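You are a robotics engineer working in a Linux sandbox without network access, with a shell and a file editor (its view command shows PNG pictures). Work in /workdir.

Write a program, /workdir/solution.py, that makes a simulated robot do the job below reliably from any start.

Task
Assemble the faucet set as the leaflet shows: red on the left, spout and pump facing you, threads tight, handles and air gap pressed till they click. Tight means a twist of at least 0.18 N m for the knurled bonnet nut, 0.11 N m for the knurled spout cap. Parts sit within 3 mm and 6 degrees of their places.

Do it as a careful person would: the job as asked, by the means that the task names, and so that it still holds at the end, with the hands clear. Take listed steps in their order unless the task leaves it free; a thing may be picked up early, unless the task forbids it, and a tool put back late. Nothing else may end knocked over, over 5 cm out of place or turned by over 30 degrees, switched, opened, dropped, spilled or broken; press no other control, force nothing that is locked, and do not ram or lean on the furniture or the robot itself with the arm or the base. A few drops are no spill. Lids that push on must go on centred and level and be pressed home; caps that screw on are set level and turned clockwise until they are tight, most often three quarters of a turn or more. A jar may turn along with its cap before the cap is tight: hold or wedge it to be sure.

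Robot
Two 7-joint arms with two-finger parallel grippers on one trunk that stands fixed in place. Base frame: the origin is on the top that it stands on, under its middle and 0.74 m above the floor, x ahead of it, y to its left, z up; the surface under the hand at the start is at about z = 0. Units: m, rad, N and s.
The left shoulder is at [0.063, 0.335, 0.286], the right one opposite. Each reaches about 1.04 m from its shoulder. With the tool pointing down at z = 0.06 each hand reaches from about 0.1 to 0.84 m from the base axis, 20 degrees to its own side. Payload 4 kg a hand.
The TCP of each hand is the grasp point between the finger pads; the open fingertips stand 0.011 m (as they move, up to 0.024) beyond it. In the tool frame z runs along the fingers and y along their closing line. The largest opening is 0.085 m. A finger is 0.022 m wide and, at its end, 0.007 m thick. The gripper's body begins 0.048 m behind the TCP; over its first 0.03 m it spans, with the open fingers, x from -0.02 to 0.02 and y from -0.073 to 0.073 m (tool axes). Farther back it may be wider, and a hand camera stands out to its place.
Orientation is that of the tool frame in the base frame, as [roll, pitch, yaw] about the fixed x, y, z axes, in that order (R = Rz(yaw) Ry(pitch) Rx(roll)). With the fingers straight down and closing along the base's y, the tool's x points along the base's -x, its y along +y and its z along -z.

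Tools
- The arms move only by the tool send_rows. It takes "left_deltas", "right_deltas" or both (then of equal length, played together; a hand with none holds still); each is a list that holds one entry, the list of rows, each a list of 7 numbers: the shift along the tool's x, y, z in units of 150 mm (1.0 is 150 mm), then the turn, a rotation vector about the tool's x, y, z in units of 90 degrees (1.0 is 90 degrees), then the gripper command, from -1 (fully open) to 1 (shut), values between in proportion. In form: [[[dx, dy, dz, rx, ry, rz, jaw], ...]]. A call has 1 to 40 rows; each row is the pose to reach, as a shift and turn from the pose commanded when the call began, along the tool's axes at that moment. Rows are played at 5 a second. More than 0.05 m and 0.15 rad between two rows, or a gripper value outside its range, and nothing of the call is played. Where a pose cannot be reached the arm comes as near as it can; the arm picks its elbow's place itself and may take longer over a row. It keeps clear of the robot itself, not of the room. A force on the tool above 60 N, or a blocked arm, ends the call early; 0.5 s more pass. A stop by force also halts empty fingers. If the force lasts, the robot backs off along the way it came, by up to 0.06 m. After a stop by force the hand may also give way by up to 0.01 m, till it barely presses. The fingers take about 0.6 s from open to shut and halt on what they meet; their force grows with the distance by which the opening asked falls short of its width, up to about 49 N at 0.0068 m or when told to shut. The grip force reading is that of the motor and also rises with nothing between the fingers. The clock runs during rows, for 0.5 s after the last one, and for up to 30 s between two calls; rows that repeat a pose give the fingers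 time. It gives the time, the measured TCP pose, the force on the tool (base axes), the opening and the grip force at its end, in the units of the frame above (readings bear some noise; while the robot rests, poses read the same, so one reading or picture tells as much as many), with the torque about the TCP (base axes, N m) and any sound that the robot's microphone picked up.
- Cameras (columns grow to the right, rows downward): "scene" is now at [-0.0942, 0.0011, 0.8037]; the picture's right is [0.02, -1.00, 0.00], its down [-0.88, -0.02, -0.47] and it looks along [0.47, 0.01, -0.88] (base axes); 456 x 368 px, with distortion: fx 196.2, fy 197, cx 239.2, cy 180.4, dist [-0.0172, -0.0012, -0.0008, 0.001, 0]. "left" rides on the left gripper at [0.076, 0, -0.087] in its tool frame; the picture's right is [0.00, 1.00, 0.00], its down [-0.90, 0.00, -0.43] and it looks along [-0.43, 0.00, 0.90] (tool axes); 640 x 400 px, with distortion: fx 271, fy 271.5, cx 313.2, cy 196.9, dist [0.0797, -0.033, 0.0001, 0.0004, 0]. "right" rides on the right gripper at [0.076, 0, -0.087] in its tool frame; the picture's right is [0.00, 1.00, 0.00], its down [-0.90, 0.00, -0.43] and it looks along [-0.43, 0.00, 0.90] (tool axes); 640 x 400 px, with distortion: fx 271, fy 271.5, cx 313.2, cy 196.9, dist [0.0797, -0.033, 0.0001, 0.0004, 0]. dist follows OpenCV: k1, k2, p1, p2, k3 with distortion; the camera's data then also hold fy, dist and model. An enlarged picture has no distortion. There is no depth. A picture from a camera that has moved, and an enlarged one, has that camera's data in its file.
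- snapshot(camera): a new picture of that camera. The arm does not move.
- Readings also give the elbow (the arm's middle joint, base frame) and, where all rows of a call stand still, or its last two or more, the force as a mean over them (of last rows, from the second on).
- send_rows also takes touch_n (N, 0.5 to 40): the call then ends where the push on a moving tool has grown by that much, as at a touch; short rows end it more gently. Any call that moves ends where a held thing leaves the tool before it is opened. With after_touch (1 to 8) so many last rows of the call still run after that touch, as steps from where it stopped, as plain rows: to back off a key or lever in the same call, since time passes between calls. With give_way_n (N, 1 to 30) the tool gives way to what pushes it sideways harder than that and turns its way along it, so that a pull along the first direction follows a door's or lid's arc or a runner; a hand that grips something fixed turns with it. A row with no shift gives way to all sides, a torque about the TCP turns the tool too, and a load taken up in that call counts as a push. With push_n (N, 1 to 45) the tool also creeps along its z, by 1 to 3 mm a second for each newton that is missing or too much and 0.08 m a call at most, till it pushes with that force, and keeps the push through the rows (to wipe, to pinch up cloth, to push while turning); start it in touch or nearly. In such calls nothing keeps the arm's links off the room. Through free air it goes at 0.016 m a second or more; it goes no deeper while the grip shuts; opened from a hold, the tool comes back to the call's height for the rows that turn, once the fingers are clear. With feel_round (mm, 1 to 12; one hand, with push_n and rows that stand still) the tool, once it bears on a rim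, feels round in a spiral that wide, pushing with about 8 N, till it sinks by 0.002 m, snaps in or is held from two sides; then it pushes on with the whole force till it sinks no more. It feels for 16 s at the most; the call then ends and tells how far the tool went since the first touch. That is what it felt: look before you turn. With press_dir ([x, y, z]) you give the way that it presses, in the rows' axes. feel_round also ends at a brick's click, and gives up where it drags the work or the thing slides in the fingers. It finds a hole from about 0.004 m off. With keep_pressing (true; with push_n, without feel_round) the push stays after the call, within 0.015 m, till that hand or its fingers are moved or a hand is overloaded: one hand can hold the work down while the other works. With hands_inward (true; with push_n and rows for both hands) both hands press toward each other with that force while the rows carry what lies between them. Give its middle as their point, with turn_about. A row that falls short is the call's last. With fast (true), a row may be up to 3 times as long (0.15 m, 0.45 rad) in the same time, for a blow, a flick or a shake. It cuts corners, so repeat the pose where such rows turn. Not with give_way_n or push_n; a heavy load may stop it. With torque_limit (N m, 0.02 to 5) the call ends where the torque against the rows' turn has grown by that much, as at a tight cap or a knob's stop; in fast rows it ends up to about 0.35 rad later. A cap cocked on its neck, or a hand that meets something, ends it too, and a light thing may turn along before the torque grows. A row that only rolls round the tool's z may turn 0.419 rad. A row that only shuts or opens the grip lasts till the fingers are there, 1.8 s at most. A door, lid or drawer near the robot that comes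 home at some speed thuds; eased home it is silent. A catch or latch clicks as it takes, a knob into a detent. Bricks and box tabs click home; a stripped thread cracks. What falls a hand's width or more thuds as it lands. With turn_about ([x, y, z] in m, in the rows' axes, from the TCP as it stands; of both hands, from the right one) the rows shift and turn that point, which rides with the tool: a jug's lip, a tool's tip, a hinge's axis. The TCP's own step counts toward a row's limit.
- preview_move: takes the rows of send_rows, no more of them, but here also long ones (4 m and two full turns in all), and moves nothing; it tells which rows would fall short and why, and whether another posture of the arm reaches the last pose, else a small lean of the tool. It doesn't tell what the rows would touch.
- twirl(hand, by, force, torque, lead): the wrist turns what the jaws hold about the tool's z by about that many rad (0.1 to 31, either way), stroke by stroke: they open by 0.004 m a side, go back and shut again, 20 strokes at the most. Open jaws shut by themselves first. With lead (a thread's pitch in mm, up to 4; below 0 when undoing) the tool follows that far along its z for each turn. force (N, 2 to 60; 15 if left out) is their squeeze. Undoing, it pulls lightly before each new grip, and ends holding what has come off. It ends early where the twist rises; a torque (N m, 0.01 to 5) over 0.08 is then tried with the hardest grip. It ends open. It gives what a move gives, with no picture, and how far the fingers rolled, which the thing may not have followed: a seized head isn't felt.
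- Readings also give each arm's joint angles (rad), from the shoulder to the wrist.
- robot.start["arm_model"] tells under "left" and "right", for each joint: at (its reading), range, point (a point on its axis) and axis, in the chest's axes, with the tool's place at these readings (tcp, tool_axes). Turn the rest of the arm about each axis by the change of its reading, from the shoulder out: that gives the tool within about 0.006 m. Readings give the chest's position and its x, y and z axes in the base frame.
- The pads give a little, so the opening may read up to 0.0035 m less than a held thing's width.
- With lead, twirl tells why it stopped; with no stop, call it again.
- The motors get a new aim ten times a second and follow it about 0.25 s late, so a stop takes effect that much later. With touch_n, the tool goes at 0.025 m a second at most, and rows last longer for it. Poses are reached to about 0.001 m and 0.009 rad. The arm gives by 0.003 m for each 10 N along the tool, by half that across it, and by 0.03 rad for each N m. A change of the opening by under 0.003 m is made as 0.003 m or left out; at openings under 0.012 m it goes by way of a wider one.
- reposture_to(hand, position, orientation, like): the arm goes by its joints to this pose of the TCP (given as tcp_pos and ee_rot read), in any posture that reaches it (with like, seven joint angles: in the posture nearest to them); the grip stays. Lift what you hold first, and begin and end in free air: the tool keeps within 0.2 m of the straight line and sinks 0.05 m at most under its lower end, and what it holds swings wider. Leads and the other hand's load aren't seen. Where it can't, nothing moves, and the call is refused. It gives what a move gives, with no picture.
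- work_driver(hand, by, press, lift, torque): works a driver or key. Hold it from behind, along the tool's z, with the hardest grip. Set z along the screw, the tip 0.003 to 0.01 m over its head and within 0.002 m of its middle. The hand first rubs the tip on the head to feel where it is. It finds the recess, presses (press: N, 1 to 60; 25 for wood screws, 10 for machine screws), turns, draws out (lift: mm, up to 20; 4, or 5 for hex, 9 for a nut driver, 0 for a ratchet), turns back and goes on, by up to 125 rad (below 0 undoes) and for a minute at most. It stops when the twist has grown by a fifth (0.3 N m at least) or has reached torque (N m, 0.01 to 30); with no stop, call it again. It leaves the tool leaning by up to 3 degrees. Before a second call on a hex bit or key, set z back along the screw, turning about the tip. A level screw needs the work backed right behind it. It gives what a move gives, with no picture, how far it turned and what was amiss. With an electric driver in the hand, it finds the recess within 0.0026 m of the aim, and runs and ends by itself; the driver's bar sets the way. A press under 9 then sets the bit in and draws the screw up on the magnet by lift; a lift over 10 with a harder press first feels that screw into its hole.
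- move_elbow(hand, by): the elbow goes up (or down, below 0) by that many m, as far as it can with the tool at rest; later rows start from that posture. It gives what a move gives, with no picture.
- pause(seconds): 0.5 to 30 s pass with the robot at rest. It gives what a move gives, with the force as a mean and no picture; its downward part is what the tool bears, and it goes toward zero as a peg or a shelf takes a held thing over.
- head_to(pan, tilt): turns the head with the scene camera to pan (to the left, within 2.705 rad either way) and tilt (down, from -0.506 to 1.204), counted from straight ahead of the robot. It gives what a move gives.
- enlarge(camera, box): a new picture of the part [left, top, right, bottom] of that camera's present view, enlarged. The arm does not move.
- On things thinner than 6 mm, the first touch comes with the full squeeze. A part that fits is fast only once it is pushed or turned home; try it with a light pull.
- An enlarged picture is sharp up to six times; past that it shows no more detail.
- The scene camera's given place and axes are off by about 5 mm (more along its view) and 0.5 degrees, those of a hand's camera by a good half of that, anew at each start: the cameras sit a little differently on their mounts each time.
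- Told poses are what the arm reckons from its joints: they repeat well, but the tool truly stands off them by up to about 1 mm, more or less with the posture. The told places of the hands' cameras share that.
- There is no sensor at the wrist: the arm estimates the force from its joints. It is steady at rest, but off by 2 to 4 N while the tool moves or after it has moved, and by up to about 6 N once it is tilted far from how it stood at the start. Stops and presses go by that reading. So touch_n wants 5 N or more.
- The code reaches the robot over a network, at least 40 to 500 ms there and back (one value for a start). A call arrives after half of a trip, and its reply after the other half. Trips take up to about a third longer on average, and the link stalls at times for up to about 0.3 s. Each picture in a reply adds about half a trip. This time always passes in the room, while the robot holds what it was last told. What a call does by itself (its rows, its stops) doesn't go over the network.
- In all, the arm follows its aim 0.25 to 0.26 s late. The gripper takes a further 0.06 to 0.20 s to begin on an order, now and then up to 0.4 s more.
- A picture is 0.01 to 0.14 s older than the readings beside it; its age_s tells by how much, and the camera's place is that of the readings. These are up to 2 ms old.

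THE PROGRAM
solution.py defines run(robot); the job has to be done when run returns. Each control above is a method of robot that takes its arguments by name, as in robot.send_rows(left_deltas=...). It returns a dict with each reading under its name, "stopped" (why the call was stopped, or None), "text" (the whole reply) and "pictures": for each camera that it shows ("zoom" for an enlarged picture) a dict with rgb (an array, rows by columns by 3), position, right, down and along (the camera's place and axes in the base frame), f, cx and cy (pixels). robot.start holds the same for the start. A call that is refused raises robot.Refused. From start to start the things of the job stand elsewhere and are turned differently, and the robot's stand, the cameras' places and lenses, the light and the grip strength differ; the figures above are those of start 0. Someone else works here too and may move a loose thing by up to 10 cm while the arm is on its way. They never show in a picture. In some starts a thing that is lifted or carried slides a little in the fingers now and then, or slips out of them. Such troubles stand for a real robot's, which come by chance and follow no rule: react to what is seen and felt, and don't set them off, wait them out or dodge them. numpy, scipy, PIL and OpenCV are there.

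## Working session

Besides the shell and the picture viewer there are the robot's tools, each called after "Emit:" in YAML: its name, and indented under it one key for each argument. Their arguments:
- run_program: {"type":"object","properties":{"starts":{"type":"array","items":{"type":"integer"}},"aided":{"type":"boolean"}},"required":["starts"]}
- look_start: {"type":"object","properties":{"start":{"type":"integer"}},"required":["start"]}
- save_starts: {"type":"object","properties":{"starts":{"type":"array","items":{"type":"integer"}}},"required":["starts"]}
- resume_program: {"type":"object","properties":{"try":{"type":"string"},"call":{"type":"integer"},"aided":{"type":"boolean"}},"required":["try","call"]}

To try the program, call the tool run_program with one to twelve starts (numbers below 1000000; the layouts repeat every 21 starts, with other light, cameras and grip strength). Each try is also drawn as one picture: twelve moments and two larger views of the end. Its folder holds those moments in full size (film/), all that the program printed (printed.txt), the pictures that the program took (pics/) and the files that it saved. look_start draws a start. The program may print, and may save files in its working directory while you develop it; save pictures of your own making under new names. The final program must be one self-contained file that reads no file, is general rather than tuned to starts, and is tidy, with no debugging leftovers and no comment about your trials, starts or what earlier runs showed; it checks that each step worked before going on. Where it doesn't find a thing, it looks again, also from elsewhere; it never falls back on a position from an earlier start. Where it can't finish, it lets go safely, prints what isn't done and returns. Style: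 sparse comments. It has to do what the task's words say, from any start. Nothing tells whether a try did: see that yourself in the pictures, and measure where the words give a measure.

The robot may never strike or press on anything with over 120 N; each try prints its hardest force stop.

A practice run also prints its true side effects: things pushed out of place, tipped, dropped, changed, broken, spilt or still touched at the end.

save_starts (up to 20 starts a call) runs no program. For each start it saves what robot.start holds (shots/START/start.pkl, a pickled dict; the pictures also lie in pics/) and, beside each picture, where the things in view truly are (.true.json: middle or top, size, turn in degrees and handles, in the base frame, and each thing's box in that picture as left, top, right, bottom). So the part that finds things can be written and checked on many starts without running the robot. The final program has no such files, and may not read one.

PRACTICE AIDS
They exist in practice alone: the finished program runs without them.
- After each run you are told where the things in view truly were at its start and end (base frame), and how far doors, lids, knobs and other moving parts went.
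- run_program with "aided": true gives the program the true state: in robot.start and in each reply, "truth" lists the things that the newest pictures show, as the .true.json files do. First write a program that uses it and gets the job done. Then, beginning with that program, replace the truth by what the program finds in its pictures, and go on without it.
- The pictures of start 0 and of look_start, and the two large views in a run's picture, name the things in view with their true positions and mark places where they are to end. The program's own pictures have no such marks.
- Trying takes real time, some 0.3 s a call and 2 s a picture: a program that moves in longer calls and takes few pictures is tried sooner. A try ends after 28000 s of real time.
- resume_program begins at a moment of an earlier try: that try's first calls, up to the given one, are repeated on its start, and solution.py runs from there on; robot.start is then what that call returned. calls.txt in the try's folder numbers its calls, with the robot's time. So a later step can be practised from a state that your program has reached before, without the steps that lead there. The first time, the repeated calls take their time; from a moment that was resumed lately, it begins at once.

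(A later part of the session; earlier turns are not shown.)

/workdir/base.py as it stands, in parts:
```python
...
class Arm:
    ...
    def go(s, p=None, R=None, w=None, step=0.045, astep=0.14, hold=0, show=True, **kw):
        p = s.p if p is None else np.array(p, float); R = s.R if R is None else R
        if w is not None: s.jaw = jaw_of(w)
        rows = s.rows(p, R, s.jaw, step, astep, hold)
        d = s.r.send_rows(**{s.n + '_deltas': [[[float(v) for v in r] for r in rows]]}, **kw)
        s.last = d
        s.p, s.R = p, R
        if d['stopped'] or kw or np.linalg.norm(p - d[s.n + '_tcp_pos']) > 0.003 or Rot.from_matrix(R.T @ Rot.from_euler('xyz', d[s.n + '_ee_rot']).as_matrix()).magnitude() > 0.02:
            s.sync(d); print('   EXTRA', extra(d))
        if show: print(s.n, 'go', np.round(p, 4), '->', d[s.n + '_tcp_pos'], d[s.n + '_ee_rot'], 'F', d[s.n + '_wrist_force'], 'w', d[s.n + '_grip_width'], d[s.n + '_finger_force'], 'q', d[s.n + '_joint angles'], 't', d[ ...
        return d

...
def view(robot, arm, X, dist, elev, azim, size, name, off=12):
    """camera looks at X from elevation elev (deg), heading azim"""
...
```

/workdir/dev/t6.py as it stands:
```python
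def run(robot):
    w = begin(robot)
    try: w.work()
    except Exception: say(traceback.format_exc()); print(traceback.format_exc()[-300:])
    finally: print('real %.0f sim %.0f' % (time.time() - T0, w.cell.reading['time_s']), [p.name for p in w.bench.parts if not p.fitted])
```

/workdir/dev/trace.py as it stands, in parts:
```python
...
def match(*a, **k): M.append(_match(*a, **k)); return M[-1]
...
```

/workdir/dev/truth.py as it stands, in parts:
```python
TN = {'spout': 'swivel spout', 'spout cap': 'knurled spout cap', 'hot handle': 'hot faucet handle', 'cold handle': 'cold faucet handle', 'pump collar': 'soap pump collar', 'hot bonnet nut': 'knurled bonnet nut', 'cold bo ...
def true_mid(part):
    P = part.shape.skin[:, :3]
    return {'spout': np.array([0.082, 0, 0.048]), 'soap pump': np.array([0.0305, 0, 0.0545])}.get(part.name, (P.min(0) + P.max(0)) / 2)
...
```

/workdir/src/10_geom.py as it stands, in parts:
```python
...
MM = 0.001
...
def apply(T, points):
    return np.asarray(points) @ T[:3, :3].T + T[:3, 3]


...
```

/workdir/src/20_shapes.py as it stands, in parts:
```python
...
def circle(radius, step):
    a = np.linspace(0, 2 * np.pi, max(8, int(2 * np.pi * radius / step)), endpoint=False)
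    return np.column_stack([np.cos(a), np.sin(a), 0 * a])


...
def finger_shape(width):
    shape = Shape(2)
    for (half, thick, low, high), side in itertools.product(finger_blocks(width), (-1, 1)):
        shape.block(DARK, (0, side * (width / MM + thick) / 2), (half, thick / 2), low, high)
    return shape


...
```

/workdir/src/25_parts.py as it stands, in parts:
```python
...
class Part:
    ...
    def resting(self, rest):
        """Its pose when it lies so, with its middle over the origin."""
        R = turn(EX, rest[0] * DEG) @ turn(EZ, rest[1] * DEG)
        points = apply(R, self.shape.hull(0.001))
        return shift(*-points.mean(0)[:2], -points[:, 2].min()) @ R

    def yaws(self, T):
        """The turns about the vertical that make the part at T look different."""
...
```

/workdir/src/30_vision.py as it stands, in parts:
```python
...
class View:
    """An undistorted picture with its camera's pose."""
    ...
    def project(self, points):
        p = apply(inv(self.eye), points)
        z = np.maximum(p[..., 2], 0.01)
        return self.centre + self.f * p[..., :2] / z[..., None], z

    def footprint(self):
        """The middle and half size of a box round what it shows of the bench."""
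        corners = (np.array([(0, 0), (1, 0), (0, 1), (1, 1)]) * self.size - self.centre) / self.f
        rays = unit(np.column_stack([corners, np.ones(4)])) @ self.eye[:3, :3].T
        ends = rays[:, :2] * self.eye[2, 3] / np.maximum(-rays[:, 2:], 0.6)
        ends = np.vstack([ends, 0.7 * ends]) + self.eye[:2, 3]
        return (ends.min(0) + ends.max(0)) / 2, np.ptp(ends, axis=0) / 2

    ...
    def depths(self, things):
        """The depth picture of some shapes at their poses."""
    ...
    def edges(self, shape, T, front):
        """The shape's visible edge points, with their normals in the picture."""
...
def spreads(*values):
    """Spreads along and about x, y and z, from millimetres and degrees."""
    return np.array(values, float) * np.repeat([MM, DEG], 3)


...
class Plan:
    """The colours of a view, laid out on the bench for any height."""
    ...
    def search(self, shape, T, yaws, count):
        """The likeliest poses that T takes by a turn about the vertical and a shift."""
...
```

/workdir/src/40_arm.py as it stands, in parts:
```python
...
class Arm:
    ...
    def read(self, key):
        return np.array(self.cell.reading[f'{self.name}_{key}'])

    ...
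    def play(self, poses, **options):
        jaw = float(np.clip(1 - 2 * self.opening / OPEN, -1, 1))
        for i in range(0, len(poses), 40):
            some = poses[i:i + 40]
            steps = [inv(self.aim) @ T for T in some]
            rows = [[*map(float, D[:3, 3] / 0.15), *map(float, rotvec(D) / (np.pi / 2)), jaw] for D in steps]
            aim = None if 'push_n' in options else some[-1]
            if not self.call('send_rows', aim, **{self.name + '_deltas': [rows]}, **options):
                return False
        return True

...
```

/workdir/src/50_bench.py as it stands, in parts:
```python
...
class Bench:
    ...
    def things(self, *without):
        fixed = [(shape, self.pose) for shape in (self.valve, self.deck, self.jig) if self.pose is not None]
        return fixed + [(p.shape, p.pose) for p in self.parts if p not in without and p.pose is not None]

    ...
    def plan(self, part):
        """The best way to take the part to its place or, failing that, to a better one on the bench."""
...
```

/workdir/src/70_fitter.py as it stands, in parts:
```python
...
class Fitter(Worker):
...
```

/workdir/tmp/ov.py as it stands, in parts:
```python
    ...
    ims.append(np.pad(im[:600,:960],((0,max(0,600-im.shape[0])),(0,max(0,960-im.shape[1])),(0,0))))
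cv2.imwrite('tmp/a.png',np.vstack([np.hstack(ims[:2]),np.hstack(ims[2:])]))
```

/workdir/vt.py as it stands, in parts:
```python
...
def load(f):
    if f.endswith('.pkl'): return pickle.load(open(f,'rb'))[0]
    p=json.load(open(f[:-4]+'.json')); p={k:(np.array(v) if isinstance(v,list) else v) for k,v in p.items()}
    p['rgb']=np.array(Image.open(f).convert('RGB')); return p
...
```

```bash
cd /workdir; cut -c1-170 runs/011_start1/log.txt | sed 's/send_rows //; s/stopped in row/stop/' | tail -n +121 | grep -v "confirm True\|reach_in\|!!!!!\|^===== soap" | head -110; grep "survey hot" runs/011_start*/log.txt | sed 's/lean//g'
```

```text
274 inspect True like 0.91 1.00 0.80 off [ 2.4  0.6 -0.7] lean 0.6 yaw -0.3 TRUE [-83.   0. 151.] yaw -90.0 tilt 1 z [0.101, 0.201]
===== spout cap real 721
281 t793 approach right w36 open 50 tilt 15 cost 0.4 0.0 seats True at [ 328.6 -497.    27.4] slide [0. 0. 0.]
287 load w36.7 moved [-0.4  0.3  0.2] [-0.1  1.  -0. ] like 0.89 0.99 0.99 err[-1.5  1.5  0.7] lean 1/0
290 load w36.7 moved [-0.1 -0.6  0.3] [ 0.3 -0.6  0. ] like 0.86 1.00 0.99 err[-2.7  0.7 -0. ] lean 1/1
291 t810 sight_place shift [-1.8  0.9  0.2] 0.86
294 load w36.7 moved [ 0.6 -0.2 -0.8] [ 0.2 -0.9  0. ] like 0.88 1.00 0.99 err[-2.2  0.9  0.9] lean 1/0
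295 t814 sight_place shift [-2.5  0.7  0.3] 0.83
    > 296 play line stop 9 (right hand): touch
    feel went [ -2.   -0.1 -11.7] tip 178.1 foot 174.1 F [-0.2  0.   0.3]
    push went [0. 0. 0.] tip 178.1 foot 174.1 F [-2.2 -2.1 11.5]
298 load w36.7 moved [0.2 0.1 0.2] [ 0.1  0.1 -0. ] like 0.89 1.00 0.99 err[-1.9  0.6 -0.1] lean 0/0
298 t821 sink True tilt 15 off [0.5 0.  4.7] F [-2.2 -2.1 11.5] TRUE [  0.   0. 186.] yaw 123.0 tilt 0 z [0.174, 0.198]
301 inspect True like 0.88 1.00 1.00 off [-1.5 -0.5  5.7] lean 0.3 yaw 45.1 TRUE [  0.   0. 186.] yaw 123.0 tilt 0 z [0.174, 0.198]
304 t830 sight_place shift [-1.1  0.9  0.1] 0.74
    > 308 twirl tighten install fingers rolled: 15.708 | strokes: 6
    twirl went [ 1.  -0.6 -3.2] tip 179.4  F [-0.5 -0.6 -0.5]
    > 309 twirl tighten install fingers rolled: 2.496 | strokes: 3 | stopped: the twist at the wrist rose to the torque asked for
    twirl went [ 0.3  0.1 -0.1] tip 179.2  F [-0.4  0.6 -1.1]
312 inspect True like 0.87 1.00 1.00 off [-1.2  0.5  0.9] lean 0.3 yaw 45.1 TRUE [  0.   0. 181.] yaw 129.0 tilt 0 z [0.169, 0.193]
===== hot handle real 863
321 t957 approach left w58 open 72 tilt 0 cost 1.5 0.0 seats True at [505.  199.6  68.8] slide [0. 0. 0.]
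327 load w58.1 moved [0.1 0.3 0.7] [-0.1  0.1  0. ] like 0.91 0.98 0.99 err[ 0.7 -0.1  0.2] lean 0/0
330 load w58.1 moved [-0.4 -0.3  0.4] [ 0.  0. -0.] like 0.96 0.99 0.99 err[ 1.2 -0.9 -0.5] lean 0/1
331 t972 sight_place shift [ 0.7 -0.6 -0. ] 0.75
334 load w58.1 moved [-0.1 -0.2 -0.1] [-0.   0.1  0. ] like 0.94 0.99 0.99 err[ 0.7 -0.9 -0.8] lean 0/1
335 t976 sight_place shift [-0.4 -0.4  0. ] 0.68
    > 336 play line stop 25 (left hand): touch
    feel went [ -0.2   0.5 -57.9] tip 155.9 foot 105.5 F [-1.2 -0.7  2.2]
    push went [ 0.1 -0.4 -0.2] tip 155.7 foot 105.3 F [-1.6  0.2 10.7]
338 load w58.1 moved [ 0.5  0.1 -0.1] [0.  0.  0.1] like 0.95 0.99 0.99 err[ 1.5 -1.4 -0.8] lean 0/0
338 t987 sink True tilt 0 off [ 0.7 -1.1  0.3] F [-1.6  0.2 10.7] TRUE [ -1. 100. 140.] yaw 90.0 tilt 0 z [0.106, 0.173]
341 inspect True like 0.96 1.00 1.00 off [-0.1 -2.4  0.9] lean 0.3 yaw -0.1 TRUE [ -1. 100. 140.] yaw 90.0 tilt 0 z [0.106, 0.173]
344 t996 sight_place shift [-0.4  1.1  0. ] 0.72
    > 347 play line stop 14 (left hand): touch
    feel went [ -0.1  -0.9 -36.9] tip 172.8  F [-0.9 -0.4  1.7]
    > 348 play push heard: snap
    push went [ 0.2  0.1 -1.1] tip 171.7  F [-5.3  6.1 30.9]
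351 inspect True like 0.94 1.00 1.00 off [ 0.2 -2.3  0.1] lean 0.3 yaw 0.0 TRUE [  0. 100. 139.] yaw 90.0 tilt 0 z [0.105, 0.172]
===== cold handle real 930
358 t1021 approach left w49 open 63 tilt 0 cost 3.3 0.3 seats True at [470.  -67.6  29.7] slide [0. 0. 0.]
364 load w48.8 moved [-0.8 -0.1  0.6] [-0.   0.1 -0.1] like 0.91 0.79 1.00 err[ 1.2 -0.8 -0.5] lean 0/0
367 load w48.8 moved [ 0.  -0.3  0.8] [-0.  -0.1 -0.1] like 0.93 0.96 1.00 err[ 1.1 -0.7 -0.7] lean 0/1
368 t1038 sight_place shift [ 1.5 -1.  -0.1] 0.79
371 load w48.8 moved [ 0.1  0.1 -0.6] [0.2 0.2 0.1] like 0.94 0.96 1.00 err[ 1.  -0.6 -0.7] lean 0/0
372 t1043 sight_place shift [ 1.3 -0.8  0. ] 0.77
    > 373 play line stop 26 (left hand): touch
    feel went [  0.4   0.7 -59. ] tip 114.6 foot 105.5 F [-0.5  1.8  1.4]
    push went [ 0.2 -0.5 -0.2] tip 114.4 foot 105.3 F [-0.9  1.5  9.1]
375 load w48.8 moved [0.3 0.3 0.1] [ 0.  -0.1  0.2] like 0.92 0.95 1.00 err[ 0.7 -0.8 -1.1] lean 0/0
375 t1054 sink True tilt 0 off [ 0.7 -1.2  0.1] F [-0.9  1.5  9.1] TRUE [   1. -101.  140.] yaw 90.0 tilt 0 z [0.106, 0.173]
378 inspect True like 0.93 0.99 1.00 off [ 1.8 -3.2  0.6] lean 0.3 yaw 0.1 TRUE [   0. -101.  140.] yaw 90.0 tilt 0 z [0.106, 0.173]
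381 t1064 sight_place shift [ 1.6 -1.6  0. ] 0.69
    > 384 play line stop 15 (left hand): touch
    feel went [ -0.6  -0.5 -34.6] tip 173.1  F [-1.3  1.3  1.5]
    > 385 play push heard: snap
    push went [ 0.  -0.2 -1.4] tip 171.7  F [-6.9  7.7 29.4]
388 inspect True like 0.95 1.00 1.00 off [ 2.  -3.  -0.3] lean 0.2 yaw -0.0 TRUE [   0. -100.  139.] yaw 90.0 tilt 0 z [0.105, 0.172]
===== air gap cap real 1001
395 t1090 confirm False like 0.08 0.00 1.00 err[15.  69.1 -0.7] lean 0/0
398 t1096 confirm False like 0.07 0.00 1.00 err[15.  69.1 -0.7] lean 0/0
406 t1110 approach left w35 open 49 tilt 15 cost 2.9 0.3 seats True at [561.8 335.4  28.1] slide [0. 0. 0.]
412 load w34.8 moved [0.2 0.7 0.8] [-0.2 -0.4  0.1] like 0.98 0.97 0.98 err[ 2.1  0.2 -0.7] lean 1/0
415 load w34.8 moved [ 0.2 -0.2 -0.4] [ 0.1 -0.  -0. ] like 0.98 0.98 0.98 err[ 1.3 -0.9 -1. ] lean 0/1
416 t1127 sight_place shift [ 1.9 -1.6 -0.2] 0.89
419 load w34.8 moved [ 0.1  0.3 -0.6] [-0.2 -0.1  0. ] like 0.99 0.97 0.98 err[ 1.3 -1.7 -0.7] lean 0/1
420 t1132 sight_place shift [ 2.2 -1.6 -0.4] 0.87
    > 421 play line stop 6 (left hand): touch
    feel went [-1.6 -0.4 -7.1] tip 120.9 foot 116.3 F [-2.4 -0.4 -0.1]
    push went [ 0.   0.2 -9.2] tip 111.7 foot 107.1 F [-4.9  4.6 10.2]
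423 load w34.8 moved [-0.2 -0.4  0.7] [ 0.2  0.  -0. ] like 0.99 0.97 0.98 err[ 1.4 -1.6 -0.7] lean 0/0
423 t1138 sink True tilt 16 off [-0.4 -0.1  0.8] F [-4.9  4.6 10.2] TRUE [   0. -178.  116.] yaw 101.0 tilt 0 z [0.107, 0.125]
426 inspect True like 0.96 1.00 1.00 off [ 1.8 -3.2  0.7] lean 0.2 yaw -74.7 TRUE [   0. -178.  116.] yaw 101.0 tilt 0 z [0.107, 0.125]
429 t1148 sight_place shift [ 0.9 -0.8  0. ] 0.74
    > 432 play line stop 14 (left hand): touch
    feel went [  0.    0.3 -31.5] tip 125.4  F [-1.9 -1.8  2.8]
    > 433 play push heard: snap
    push went [ 0.1  0.4 -1.5] tip 123.9  F [-8.1  9.6 29.2]
436 inspect True like 0.96 0.99 1.00 off [ 1.9 -2.8 -0.9] lean 0.5 yaw -74.7 TRUE [   0. -178.  115.] yaw 101.0 tilt 0 z [0.106, 0.124]
===== pump collar real 1068
443 t1175 approach left w40 open 54 tilt 0 cost 0.0 0.0 seats True at [585.  284.9  43.2] slide [0. 0. 0.]
449 load w38.1 moved [0.6 0.3 0.8] [-0.1 -0.7 -0. ] like 0.98 1.00 0.96 err[ 0.6 -0.4 -0.7] lean 1/0
452 load w38.1 moved [ 0.1  0.6 -0.2] [-0.1 -0.1 -0. ] like 0.97 1.00 0.96 err[ 2.6 -1.1 -1.7] lean 1/0
453 t1193 sight_place shift [ 0.7 -0.3  0. ] 0.84
456 load w38.1 moved [ 0.2 -0.2 -1.4] [0.1 0.8 0. ] like 0.98 1.00 0.96 err[2.5 0.6 0.1] lean 1/1
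457 t1198 sight_place shift [ 0.6 -0.1  0. ] 0.86
    > 458 play line stop 6 (left hand): touch
    feel went [-1.4  1.1 -7. ] tip 104.1 foot 84.1 F [0.6 2.6 2.2]
    push went [ 0.3 -0.1  0. ] tip 104.1 foot 84.1 F [-1.9  2.3 11.5]
460 load w38.1 moved [-0.1 -0.   0.7] [-0.  -0.2  0. ] like 0.99 1.00 0.96 err[ 2.3  0.2 -0.6] lean 0/1
462 load w38.1 moved [ 0.1  0.1 -0.5] [-0.   0.2 -0. ] like 0.99 1.00 0.96 err[1.9 0.4 0.3] lean 0/0
462 t1206 sink False tilt 0 off [-0.   0.5 31.3] F [-1.1  0.  -1.4] TRUE [ -1. 178. 115.] yaw 18.0 tilt 0 z [0.097, 0.133]
465 load w38.1 moved [-1.2 -0.7  0.3] [ 0.  -0.4  0. ] like 0.98 1.00 0.96 err[ 1.6  0.  -1. ] lean 0/0
466 t1217 sight_place shift [-0.3  0.1  0. ] 0.70
469 load w38.1 moved [ 0.2 -0.   0.2] [-0.   0.1  0. ] like 0.98 1.00 0.83 err[ 1.4 -0.1 -1.3] lean 0/0
470 t1222 sight_place shift [ 0.4  0.  -0. ] 0.77
473 load w38.1 moved [0.2 0.1 0.3] [-0.   0.1 -0. ] like 0.98 1.00 0.84 err[ 1.1 -0.1 -0.8] lean 0/0
474 t1226 sight_place shift [ 0.4  0.1 -0.1] 0.75
477 load w38.1 moved [-0.1  0.1 -0.5] [ 0. -0. -0.] like 0.99 1.00 0.86 err[ 1.2  0.1 -0.3] lean 0/0
478 t1230 sight_place shift [ 0.6  0.3 -0.1] 0.77
    > 481 play line stop 10 (left hand): touch
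    feel went [ -0.7   0.1 -20.2] tip 86.2 foot 65.6 F [0.  1.  0.9]
    push went [ 0.9 -0.3 -0.3] tip 85.9 foot 65.3 F [-2.5  1.1 11.3]
483 load w38.1 moved [ 0.7 -0.1 -0.3] [ 0.  -0.4  0. ] like 0.97 1.00 0.07 err[ 0.8 -0.3 -0.4] lean 0/0
483 t1241 sink True tilt 0 off [ 0.9 -0.5 -0.3] F [-2.5  1.1 11.3] TRUE [  1. 178.  84.] yaw -163.0 tilt 0 z [0.066, 0.102]
486 inspect True like 0.98 1.00 0.82 off [ 1.3 -1.5 -0.3] lean 0.1 yaw -89.9 TRUE [  0. 178.  84.] yaw -163.0 tilt 0 z [0.066, 0.102]
===== air gap cover real 1170
    > 491 reposture_to jump travel 
496 t1267 approach right w43 open 57 tilt 0 cost 2.6 0.1 seats True at [ 404.3 -304.7   41.6] slide [0. 0. 0.]
502 load w42.5 moved [-0.2 -0.3 -0.4] [ 0.6 -0.9  0. ] like 0.84 0.98 0.99 err[-0.5 -0.3 -0.7] lean 1/0
runs/011_start1/log.txt:74 t216 survey hot cartridge [ 3.6  0.3 -0.2]  0/0 | cold cartridge [ -7.4  16.9 -19.6]  105/0 | deck plate [ 3.2 -0.9  0. ]  0/0 | hot bonnet nut [ 3.5  0.8 -0.1]  0/0 | cold bonnet nut [-0.1  1.  -0. ]  0/0 | spout [ 0.4  1.3 -1.4]  3/3 | spout cap [-1.   0.2 -0. ]  0/0 | hot handle [ 1.3 -1.  -0.2]  0/0 | cold handle [-0.9  1.3 -0.2]  0/0 | air gap cap [ 1.6  0.9 -0.1]  0/0 | pump collar [ 1.7 -1.2 -0. ]  0/0 | air gap cover [-0.7  2.1  0. ]  0/0 | soap pump [ 1.3  1.3 -0.5]  0/0
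runs/011_start16/log.txt:45 t116 survey hot cartridge [ 0.1 -1.3 -0.2]  0/0 | cold cartridge [-3.1  0.7 -0.2]  0/0 | deck plate [-2.2  2.9  0. ]  0/0 | hot bonnet nut [-0.7  0.3 -0. ]  0/0 | cold bonnet nut [535.7 -76.5  -0.1]  0/0 | spout [-1.2  2.2 -1.5]  3/3 | spout cap [ 0.6  0.1 -0. ]  0/0 | hot handle [-0.7 -0.6 -0.2]  0/0 | cold handle [-2.9  2.1 -0.2]  0/0 | air gap cap [ 1.3 -1.5 -0.1]  0/0 | pump collar [ 0.1 -1.2 -0.1]  0/0 | air gap cover [-2.2  1.7  0. ]  0/0 | soap pump [-0.1 -1.1  0. ]  90/90
```

```bash
cd /workdir; cut -c1-170 runs/011_start1/log.txt | sed 's/send_rows //; s/stopped in row/stop/' | sed -n '/===== soap/,$p' | grep -v "confirm True\|reach_in\|!!!!!\|^===== soap" | head -16; sed -n '/===== cold bonnet/,$p' runs/011_start16/log.txt | cut -c1-170 | head -14
cat > dev/off.py <<'E'
"""offline helpers"""
import glob,pickle,time,sys,os,json
for _f in sorted(glob.glob('/workdir/src/*.py')): exec(compile(open(_f).read(),_f,'exec'))
exec(open('/workdir/dev/truth.py').read())
np.set_printoptions(precision=2,suppress=True,linewidth=200)
def pic(n):
    n=n[:-3] if n.endswith('.pk') else n
    p=pickle.load(open(n+'.pk','rb')); p['rgb']=cv2.imread(n+('.png' if os.path.exists(n+'.png') else '.jpg'))[:,:,::-1].copy(); return p
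def vpic(run,n): return pic(glob.glob('/workdir/runs/%s/v%04d_*.pk'%(run,n))[0])
class Rb: Refused=KeyError
def world(run,p=None):
    r=Rb(); r.start=pickle.load(open('/workdir/shots/%d/start.pkl'%(int(run.split('start')[1])%21),'rb')); w=Fitter(r)
    if p is not None: restore(w,p)
    return w
def restore(w,p):
    w.bench.pose=p['deck']
    for q in w.bench.parts: q.pose,q.fitted=p['parts'][q.name]
    for a,j in zip(w.arms,p['joints']): w.cell.reading[a.name+'_joint angles']=j
def named(w,n): return [q for q in w.bench.parts if q.name==n][0]
def view_of(w,p):
    v=View(p,p['eye'],p['wood']); v.robot=v.depths([(finger_shape(p['width']),p['tool']),*w.arms[0].limbs,*w.arms[1].limbs])
    v.front=np.minimum(v.robot,v.depths(w.bench.things(*[named(w,n) for n in p['ignored']]))); return v
def draw(view,rgb,items,k=1,crop=None):
    im=cv2.resize(rgb[:,:,::-1],None,fx=k,fy=k,interpolation=cv2.INTER_CUBIC) if k!=1 else rgb[:,:,::-1].copy()
    allp=[]
    for it in items:
        sh,T=it[:2]; col=it[2] if len(it)>2 else (255,0,255)
        P,N=view.edges(sh,T,view.depths([(sh,T)]))
        uv=(view.project(P)[0]+.5)*k; allp.append(uv)
        for u,v in uv.astype(int): cv2.circle(im,(u,v),0 if k<2 else 1,col,-1)
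    if crop and len(np.vstack(allp)):
        uv=np.vstack(allp); c=(uv.min(0)+uv.max(0))/2; h=max(uv.max(0)-uv.min(0))*.6+4
        im=cv2.resize(cv2.getRectSubPix(im,(int(2*h),int(2*h)),tuple(map(float,c))),(crop,crop),interpolation=cv2.INTER_AREA)
    return im
def sheet(ims,cols,f='tmp/a.png'):
    H=max(i.shape[0] for i in ims);W=max(i.shape[1] for i in ims)
    ims=[np.pad(i,((0,H-i.shape[0]),(0,W-i.shape[1]),(0,0))) for i in ims]; ims+=[ims[0]*0]*(-len(ims)%cols)
    cv2.imwrite(f,np.vstack([np.hstack(ims[i:i+cols]) for i in range(0,len(ims),cols)]))
def label(im,t): 
    im=np.ascontiguousarray(im); cv2.putText(im,t,(2,12),0,.42,(0,0,0),3); cv2.putText(im,t,(2,12),0,.42,(0,255,255),1); return im
E
cat > tmp/s1.py <<'E'
exec(open('dev/off.py').read())
ims=[]; run=None; k=.6; cols=3
for a in sys.argv[1:]:
    if 'start' in a: run=a; continue
    if a[0]=='k': k=float(a[1:]); continue
    if a[0]=='c': cols=int(a[1:]); continue
    p=vpic(run,int(a.rstrip('d'))); im=p['rgb'][:,:,::-1]
    if a.endswith('d'):
        w=world(run,p); v=view_of(w,p); im=draw(v,p['rgb'],[(named(w,n).shape,named(w,n).pose) for n in p['ignored'] if named(w,n).pose is not None])
    ims.append(label(cv2.resize(im,None,fx=k,fy=k,interpolation=cv2.INTER_AREA),run[-7:]+' '+a))
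sheet(ims,min(cols,len(ims)))
E
ls runs/011_start16 | grep "survey.pk" | tr '\n' ' '; ls runs/011_start1 | grep "survey.pk" | tr '\n' ' '
```

```text
536 t1350 approach left w26 open 40 tilt 15 cost 3.2 0.0 seats True at [507.6 385.3 112.6] slide [0. 0. 0.]
542 load w26.0 moved [-1.  -0.1  1.2] [-0.2  0.1  0.7] like 0.99 0.99 0.87 err[ 0.2 -0.3 -1.4] lean 0/1
545 load w26.0 moved [ 0.3  0.5 -0.2] [-0.   0.1 -0.3] like 0.93 1.00 0.96 err[ 2.2 -1.2 -1.9] lean 0/0
546 t1367 sight_place shift [ 2.7 -0.  -0.1] 0.77
549 load w26.0 moved [-0.3  0.3 -0. ] [ 0.  -0.2 -0. ] like 0.96 1.00 0.95 err[ 2.1 -1.3 -1.6] lean 0/0
550 t1372 sight_place shift [ 2.6 -0.3 -0.1] 0.72
    feel went [ -0.5   0.  -83.4] tip 112.0 foot 25.5 F [-0.4 -1.   4.8]
    push went [ 0.1 -0.1  0. ] tip 112.0 foot 25.5 F [-1.5  0.8 10.6]
553 load w26.0 moved [ 0.2 -0.1 -0.6] [-0.   0.6  0.1] like 0.97 1.00 0.72 err[ 2.9 -0.8 -1.7] lean 0/0
553 t1384 sink True tilt 15 off [ 0.8 -0.1 -0.9] F [-1.5  0.8 10.6] TRUE [-15. 152.  82.] yaw -31.0 tilt 0 z [0.027, 0.136]
556 inspect True like 0.95 1.00 0.80 off [-2.8  1.9 -1.1] lean 0.2 yaw 59.8 TRUE [-15. 152.  82.] yaw -31.0 tilt 0 z [0.027, 0.136]
Traceback (most recent call last):
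  File "solution.py", line 1874, in run
    try: w.work()
         ~~~~~~^^
  File "solution.py", line 1760, in work
===== cold bonnet nut real 453
203 t505 confirm False like 0.27 0.00 1.00 err[535.7 -76.5  -0.1] lean 0/0
207 t512 confirm False like 0.26 0.21 1.00 err[430.3 -40.1  11.2] lean 90/0
214 t522 seek cold bonnet nut [ 754.2 -512.4   20.2] err[505.2 -81.7  11.2] lean 90/0
217 t527 confirm False like 0.22 0.00 1.00 err[505.2 -81.7  11.2] lean 90/0
224 t538 seek cold bonnet nut [ 728.7 -510.3   18. ] err[472.7 -85.3  -0. ] lean 180/0
227 t543 confirm False like 0.27 0.03 1.00 err[472.7 -85.3  -0. ] lean 180/0
234 t553 seek cold bonnet nut [ 731.7 -485.7   20.2] err[482.3 -54.6  11.2] lean 90/0
237 t561 confirm True like 0.58 0.41 1.00 err[478.8 -51.2  11.4] lean 90/0
241 t566 confirm True like 0.55 0.31 1.00 err[474.8 -51.7  11.4] lean 90/0
241 t566 approach right w40 open 54 tilt 21 cost 15.8 1.9 seats False at [ 732.2 -470.3   34.1] slide [0. 0. 0.]
    > 243 send_rows play line stopped in row 4 (right hand): touch
!!!!! 243 cold bonnet nut the fingers met something on the way down
===== cold bonnet nut real 529
v0020_survey.pk v0021_survey.pk v0024_survey.pk v0025_survey.pk v0040_survey.pk v0041_survey.pk v0044_survey.pk v0045_survey.pk v0023_survey.pk v0024_survey.pk v0027_survey.pk v0028_survey.pk v0043_survey.pk v0044_survey.pk v0047_survey.pk v0048_survey.pk 
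```

```bash
cd /workdir; cat > tmp/v5.py <<'E'
exec(open('dev/off.py').read())
run=sys.argv[1]; names=sys.argv[2:]
ps=[pic(f) for f in sorted(glob.glob(f'runs/{run}/v*_survey.pk'))]
w=world(run); th=[t for p in ps for t in p['truth'] or []]; ims=[]
for k,p in enumerate(ps):
    restore(w,p); v=view_of(w,p); plan=Plan(v,*v.footprint())
    for n in names:
        part=named(w,n); l=[t for t in th if t['name']==TN.get(n,n)]
        for T in [part.resting(r) for r in part.rests[:part.usual]]+part.stands:
            for score,g in plan.search(part.shape,T,part.yaws(T),3):
                m=match(v,part.shape,[(g,spreads(3,3,.5,.3,.3,4))],rounds=(1,0))
                d=min(np.linalg.norm(apply(m.pose,true_mid(part))-t['centre']) for t in l)
                print(k,n,'d %.0f score %.2f edge %.2f col %.2f share %.2f merit %.2f'%(d/MM,score,m.edge,m.colour,m.share,m.edge*(score*m.colour*m.share)**.5))
    if k>=4: ims.append(cv2.resize(p['rgb'][:,:,::-1],None,fx=.6,fy=.6,interpolation=cv2.INTER_AREA))
cv2.imwrite('tmp/%s.png'%run,np.hstack(ims))
E
python3 tmp/v5.py 011_start16 'cold bonnet nut'; python3 tmp/v5.py 011_start1 'cold cartridge'; python3 -c "
import cv2,numpy as np
cv2.imwrite('tmp/a.png',np.vstack([cv2.imread('tmp/011_start%d.png'%s) for s in (16,1)]))"
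```

```text
0 cold bonnet nut d 1 score 0.95 edge 0.92 col 0.95 share 1.00 merit 0.87
0 cold bonnet nut d 15 score 0.35 edge 0.33 col 0.46 share 1.00 merit 0.13
1 cold bonnet nut d 1 score 0.92 edge 0.90 col 0.94 share 1.00 merit 0.84
1 cold bonnet nut d 27 score 0.36 edge 0.39 col 0.45 share 0.55 merit 0.12
1 cold bonnet nut d 27 score 0.31 edge 0.42 col 0.66 share 0.42 merit 0.12
2 cold bonnet nut d 1 score 0.56 edge 0.86 col 0.42 share 1.00 merit 0.42
3 cold bonnet nut d 1 score 0.58 edge 0.85 col 0.46 share 0.94 merit 0.42
3 cold bonnet nut d 17 score 0.34 edge 0.27 col 0.52 share 0.50 merit 0.08
3 cold bonnet nut d 25 score 0.34 edge 0.42 col 0.50 share 0.37 merit 0.11
7 cold bonnet nut d 478 score 0.58 edge 0.38 col 0.72 share 1.00 merit 0.25
7 cold bonnet nut d 540 score 0.53 edge 0.56 col 0.94 share 0.99 merit 0.40
7 cold bonnet nut d 496 score 0.44 edge 0.55 col 0.89 share 1.00 merit 0.34
4 cold cartridge d 2 score 0.31 edge 0.82 col 0.37 share 1.00 merit 0.28
5 cold cartridge d 2 score 0.31 edge 0.80 col 0.32 share 1.00 merit 0.25
```

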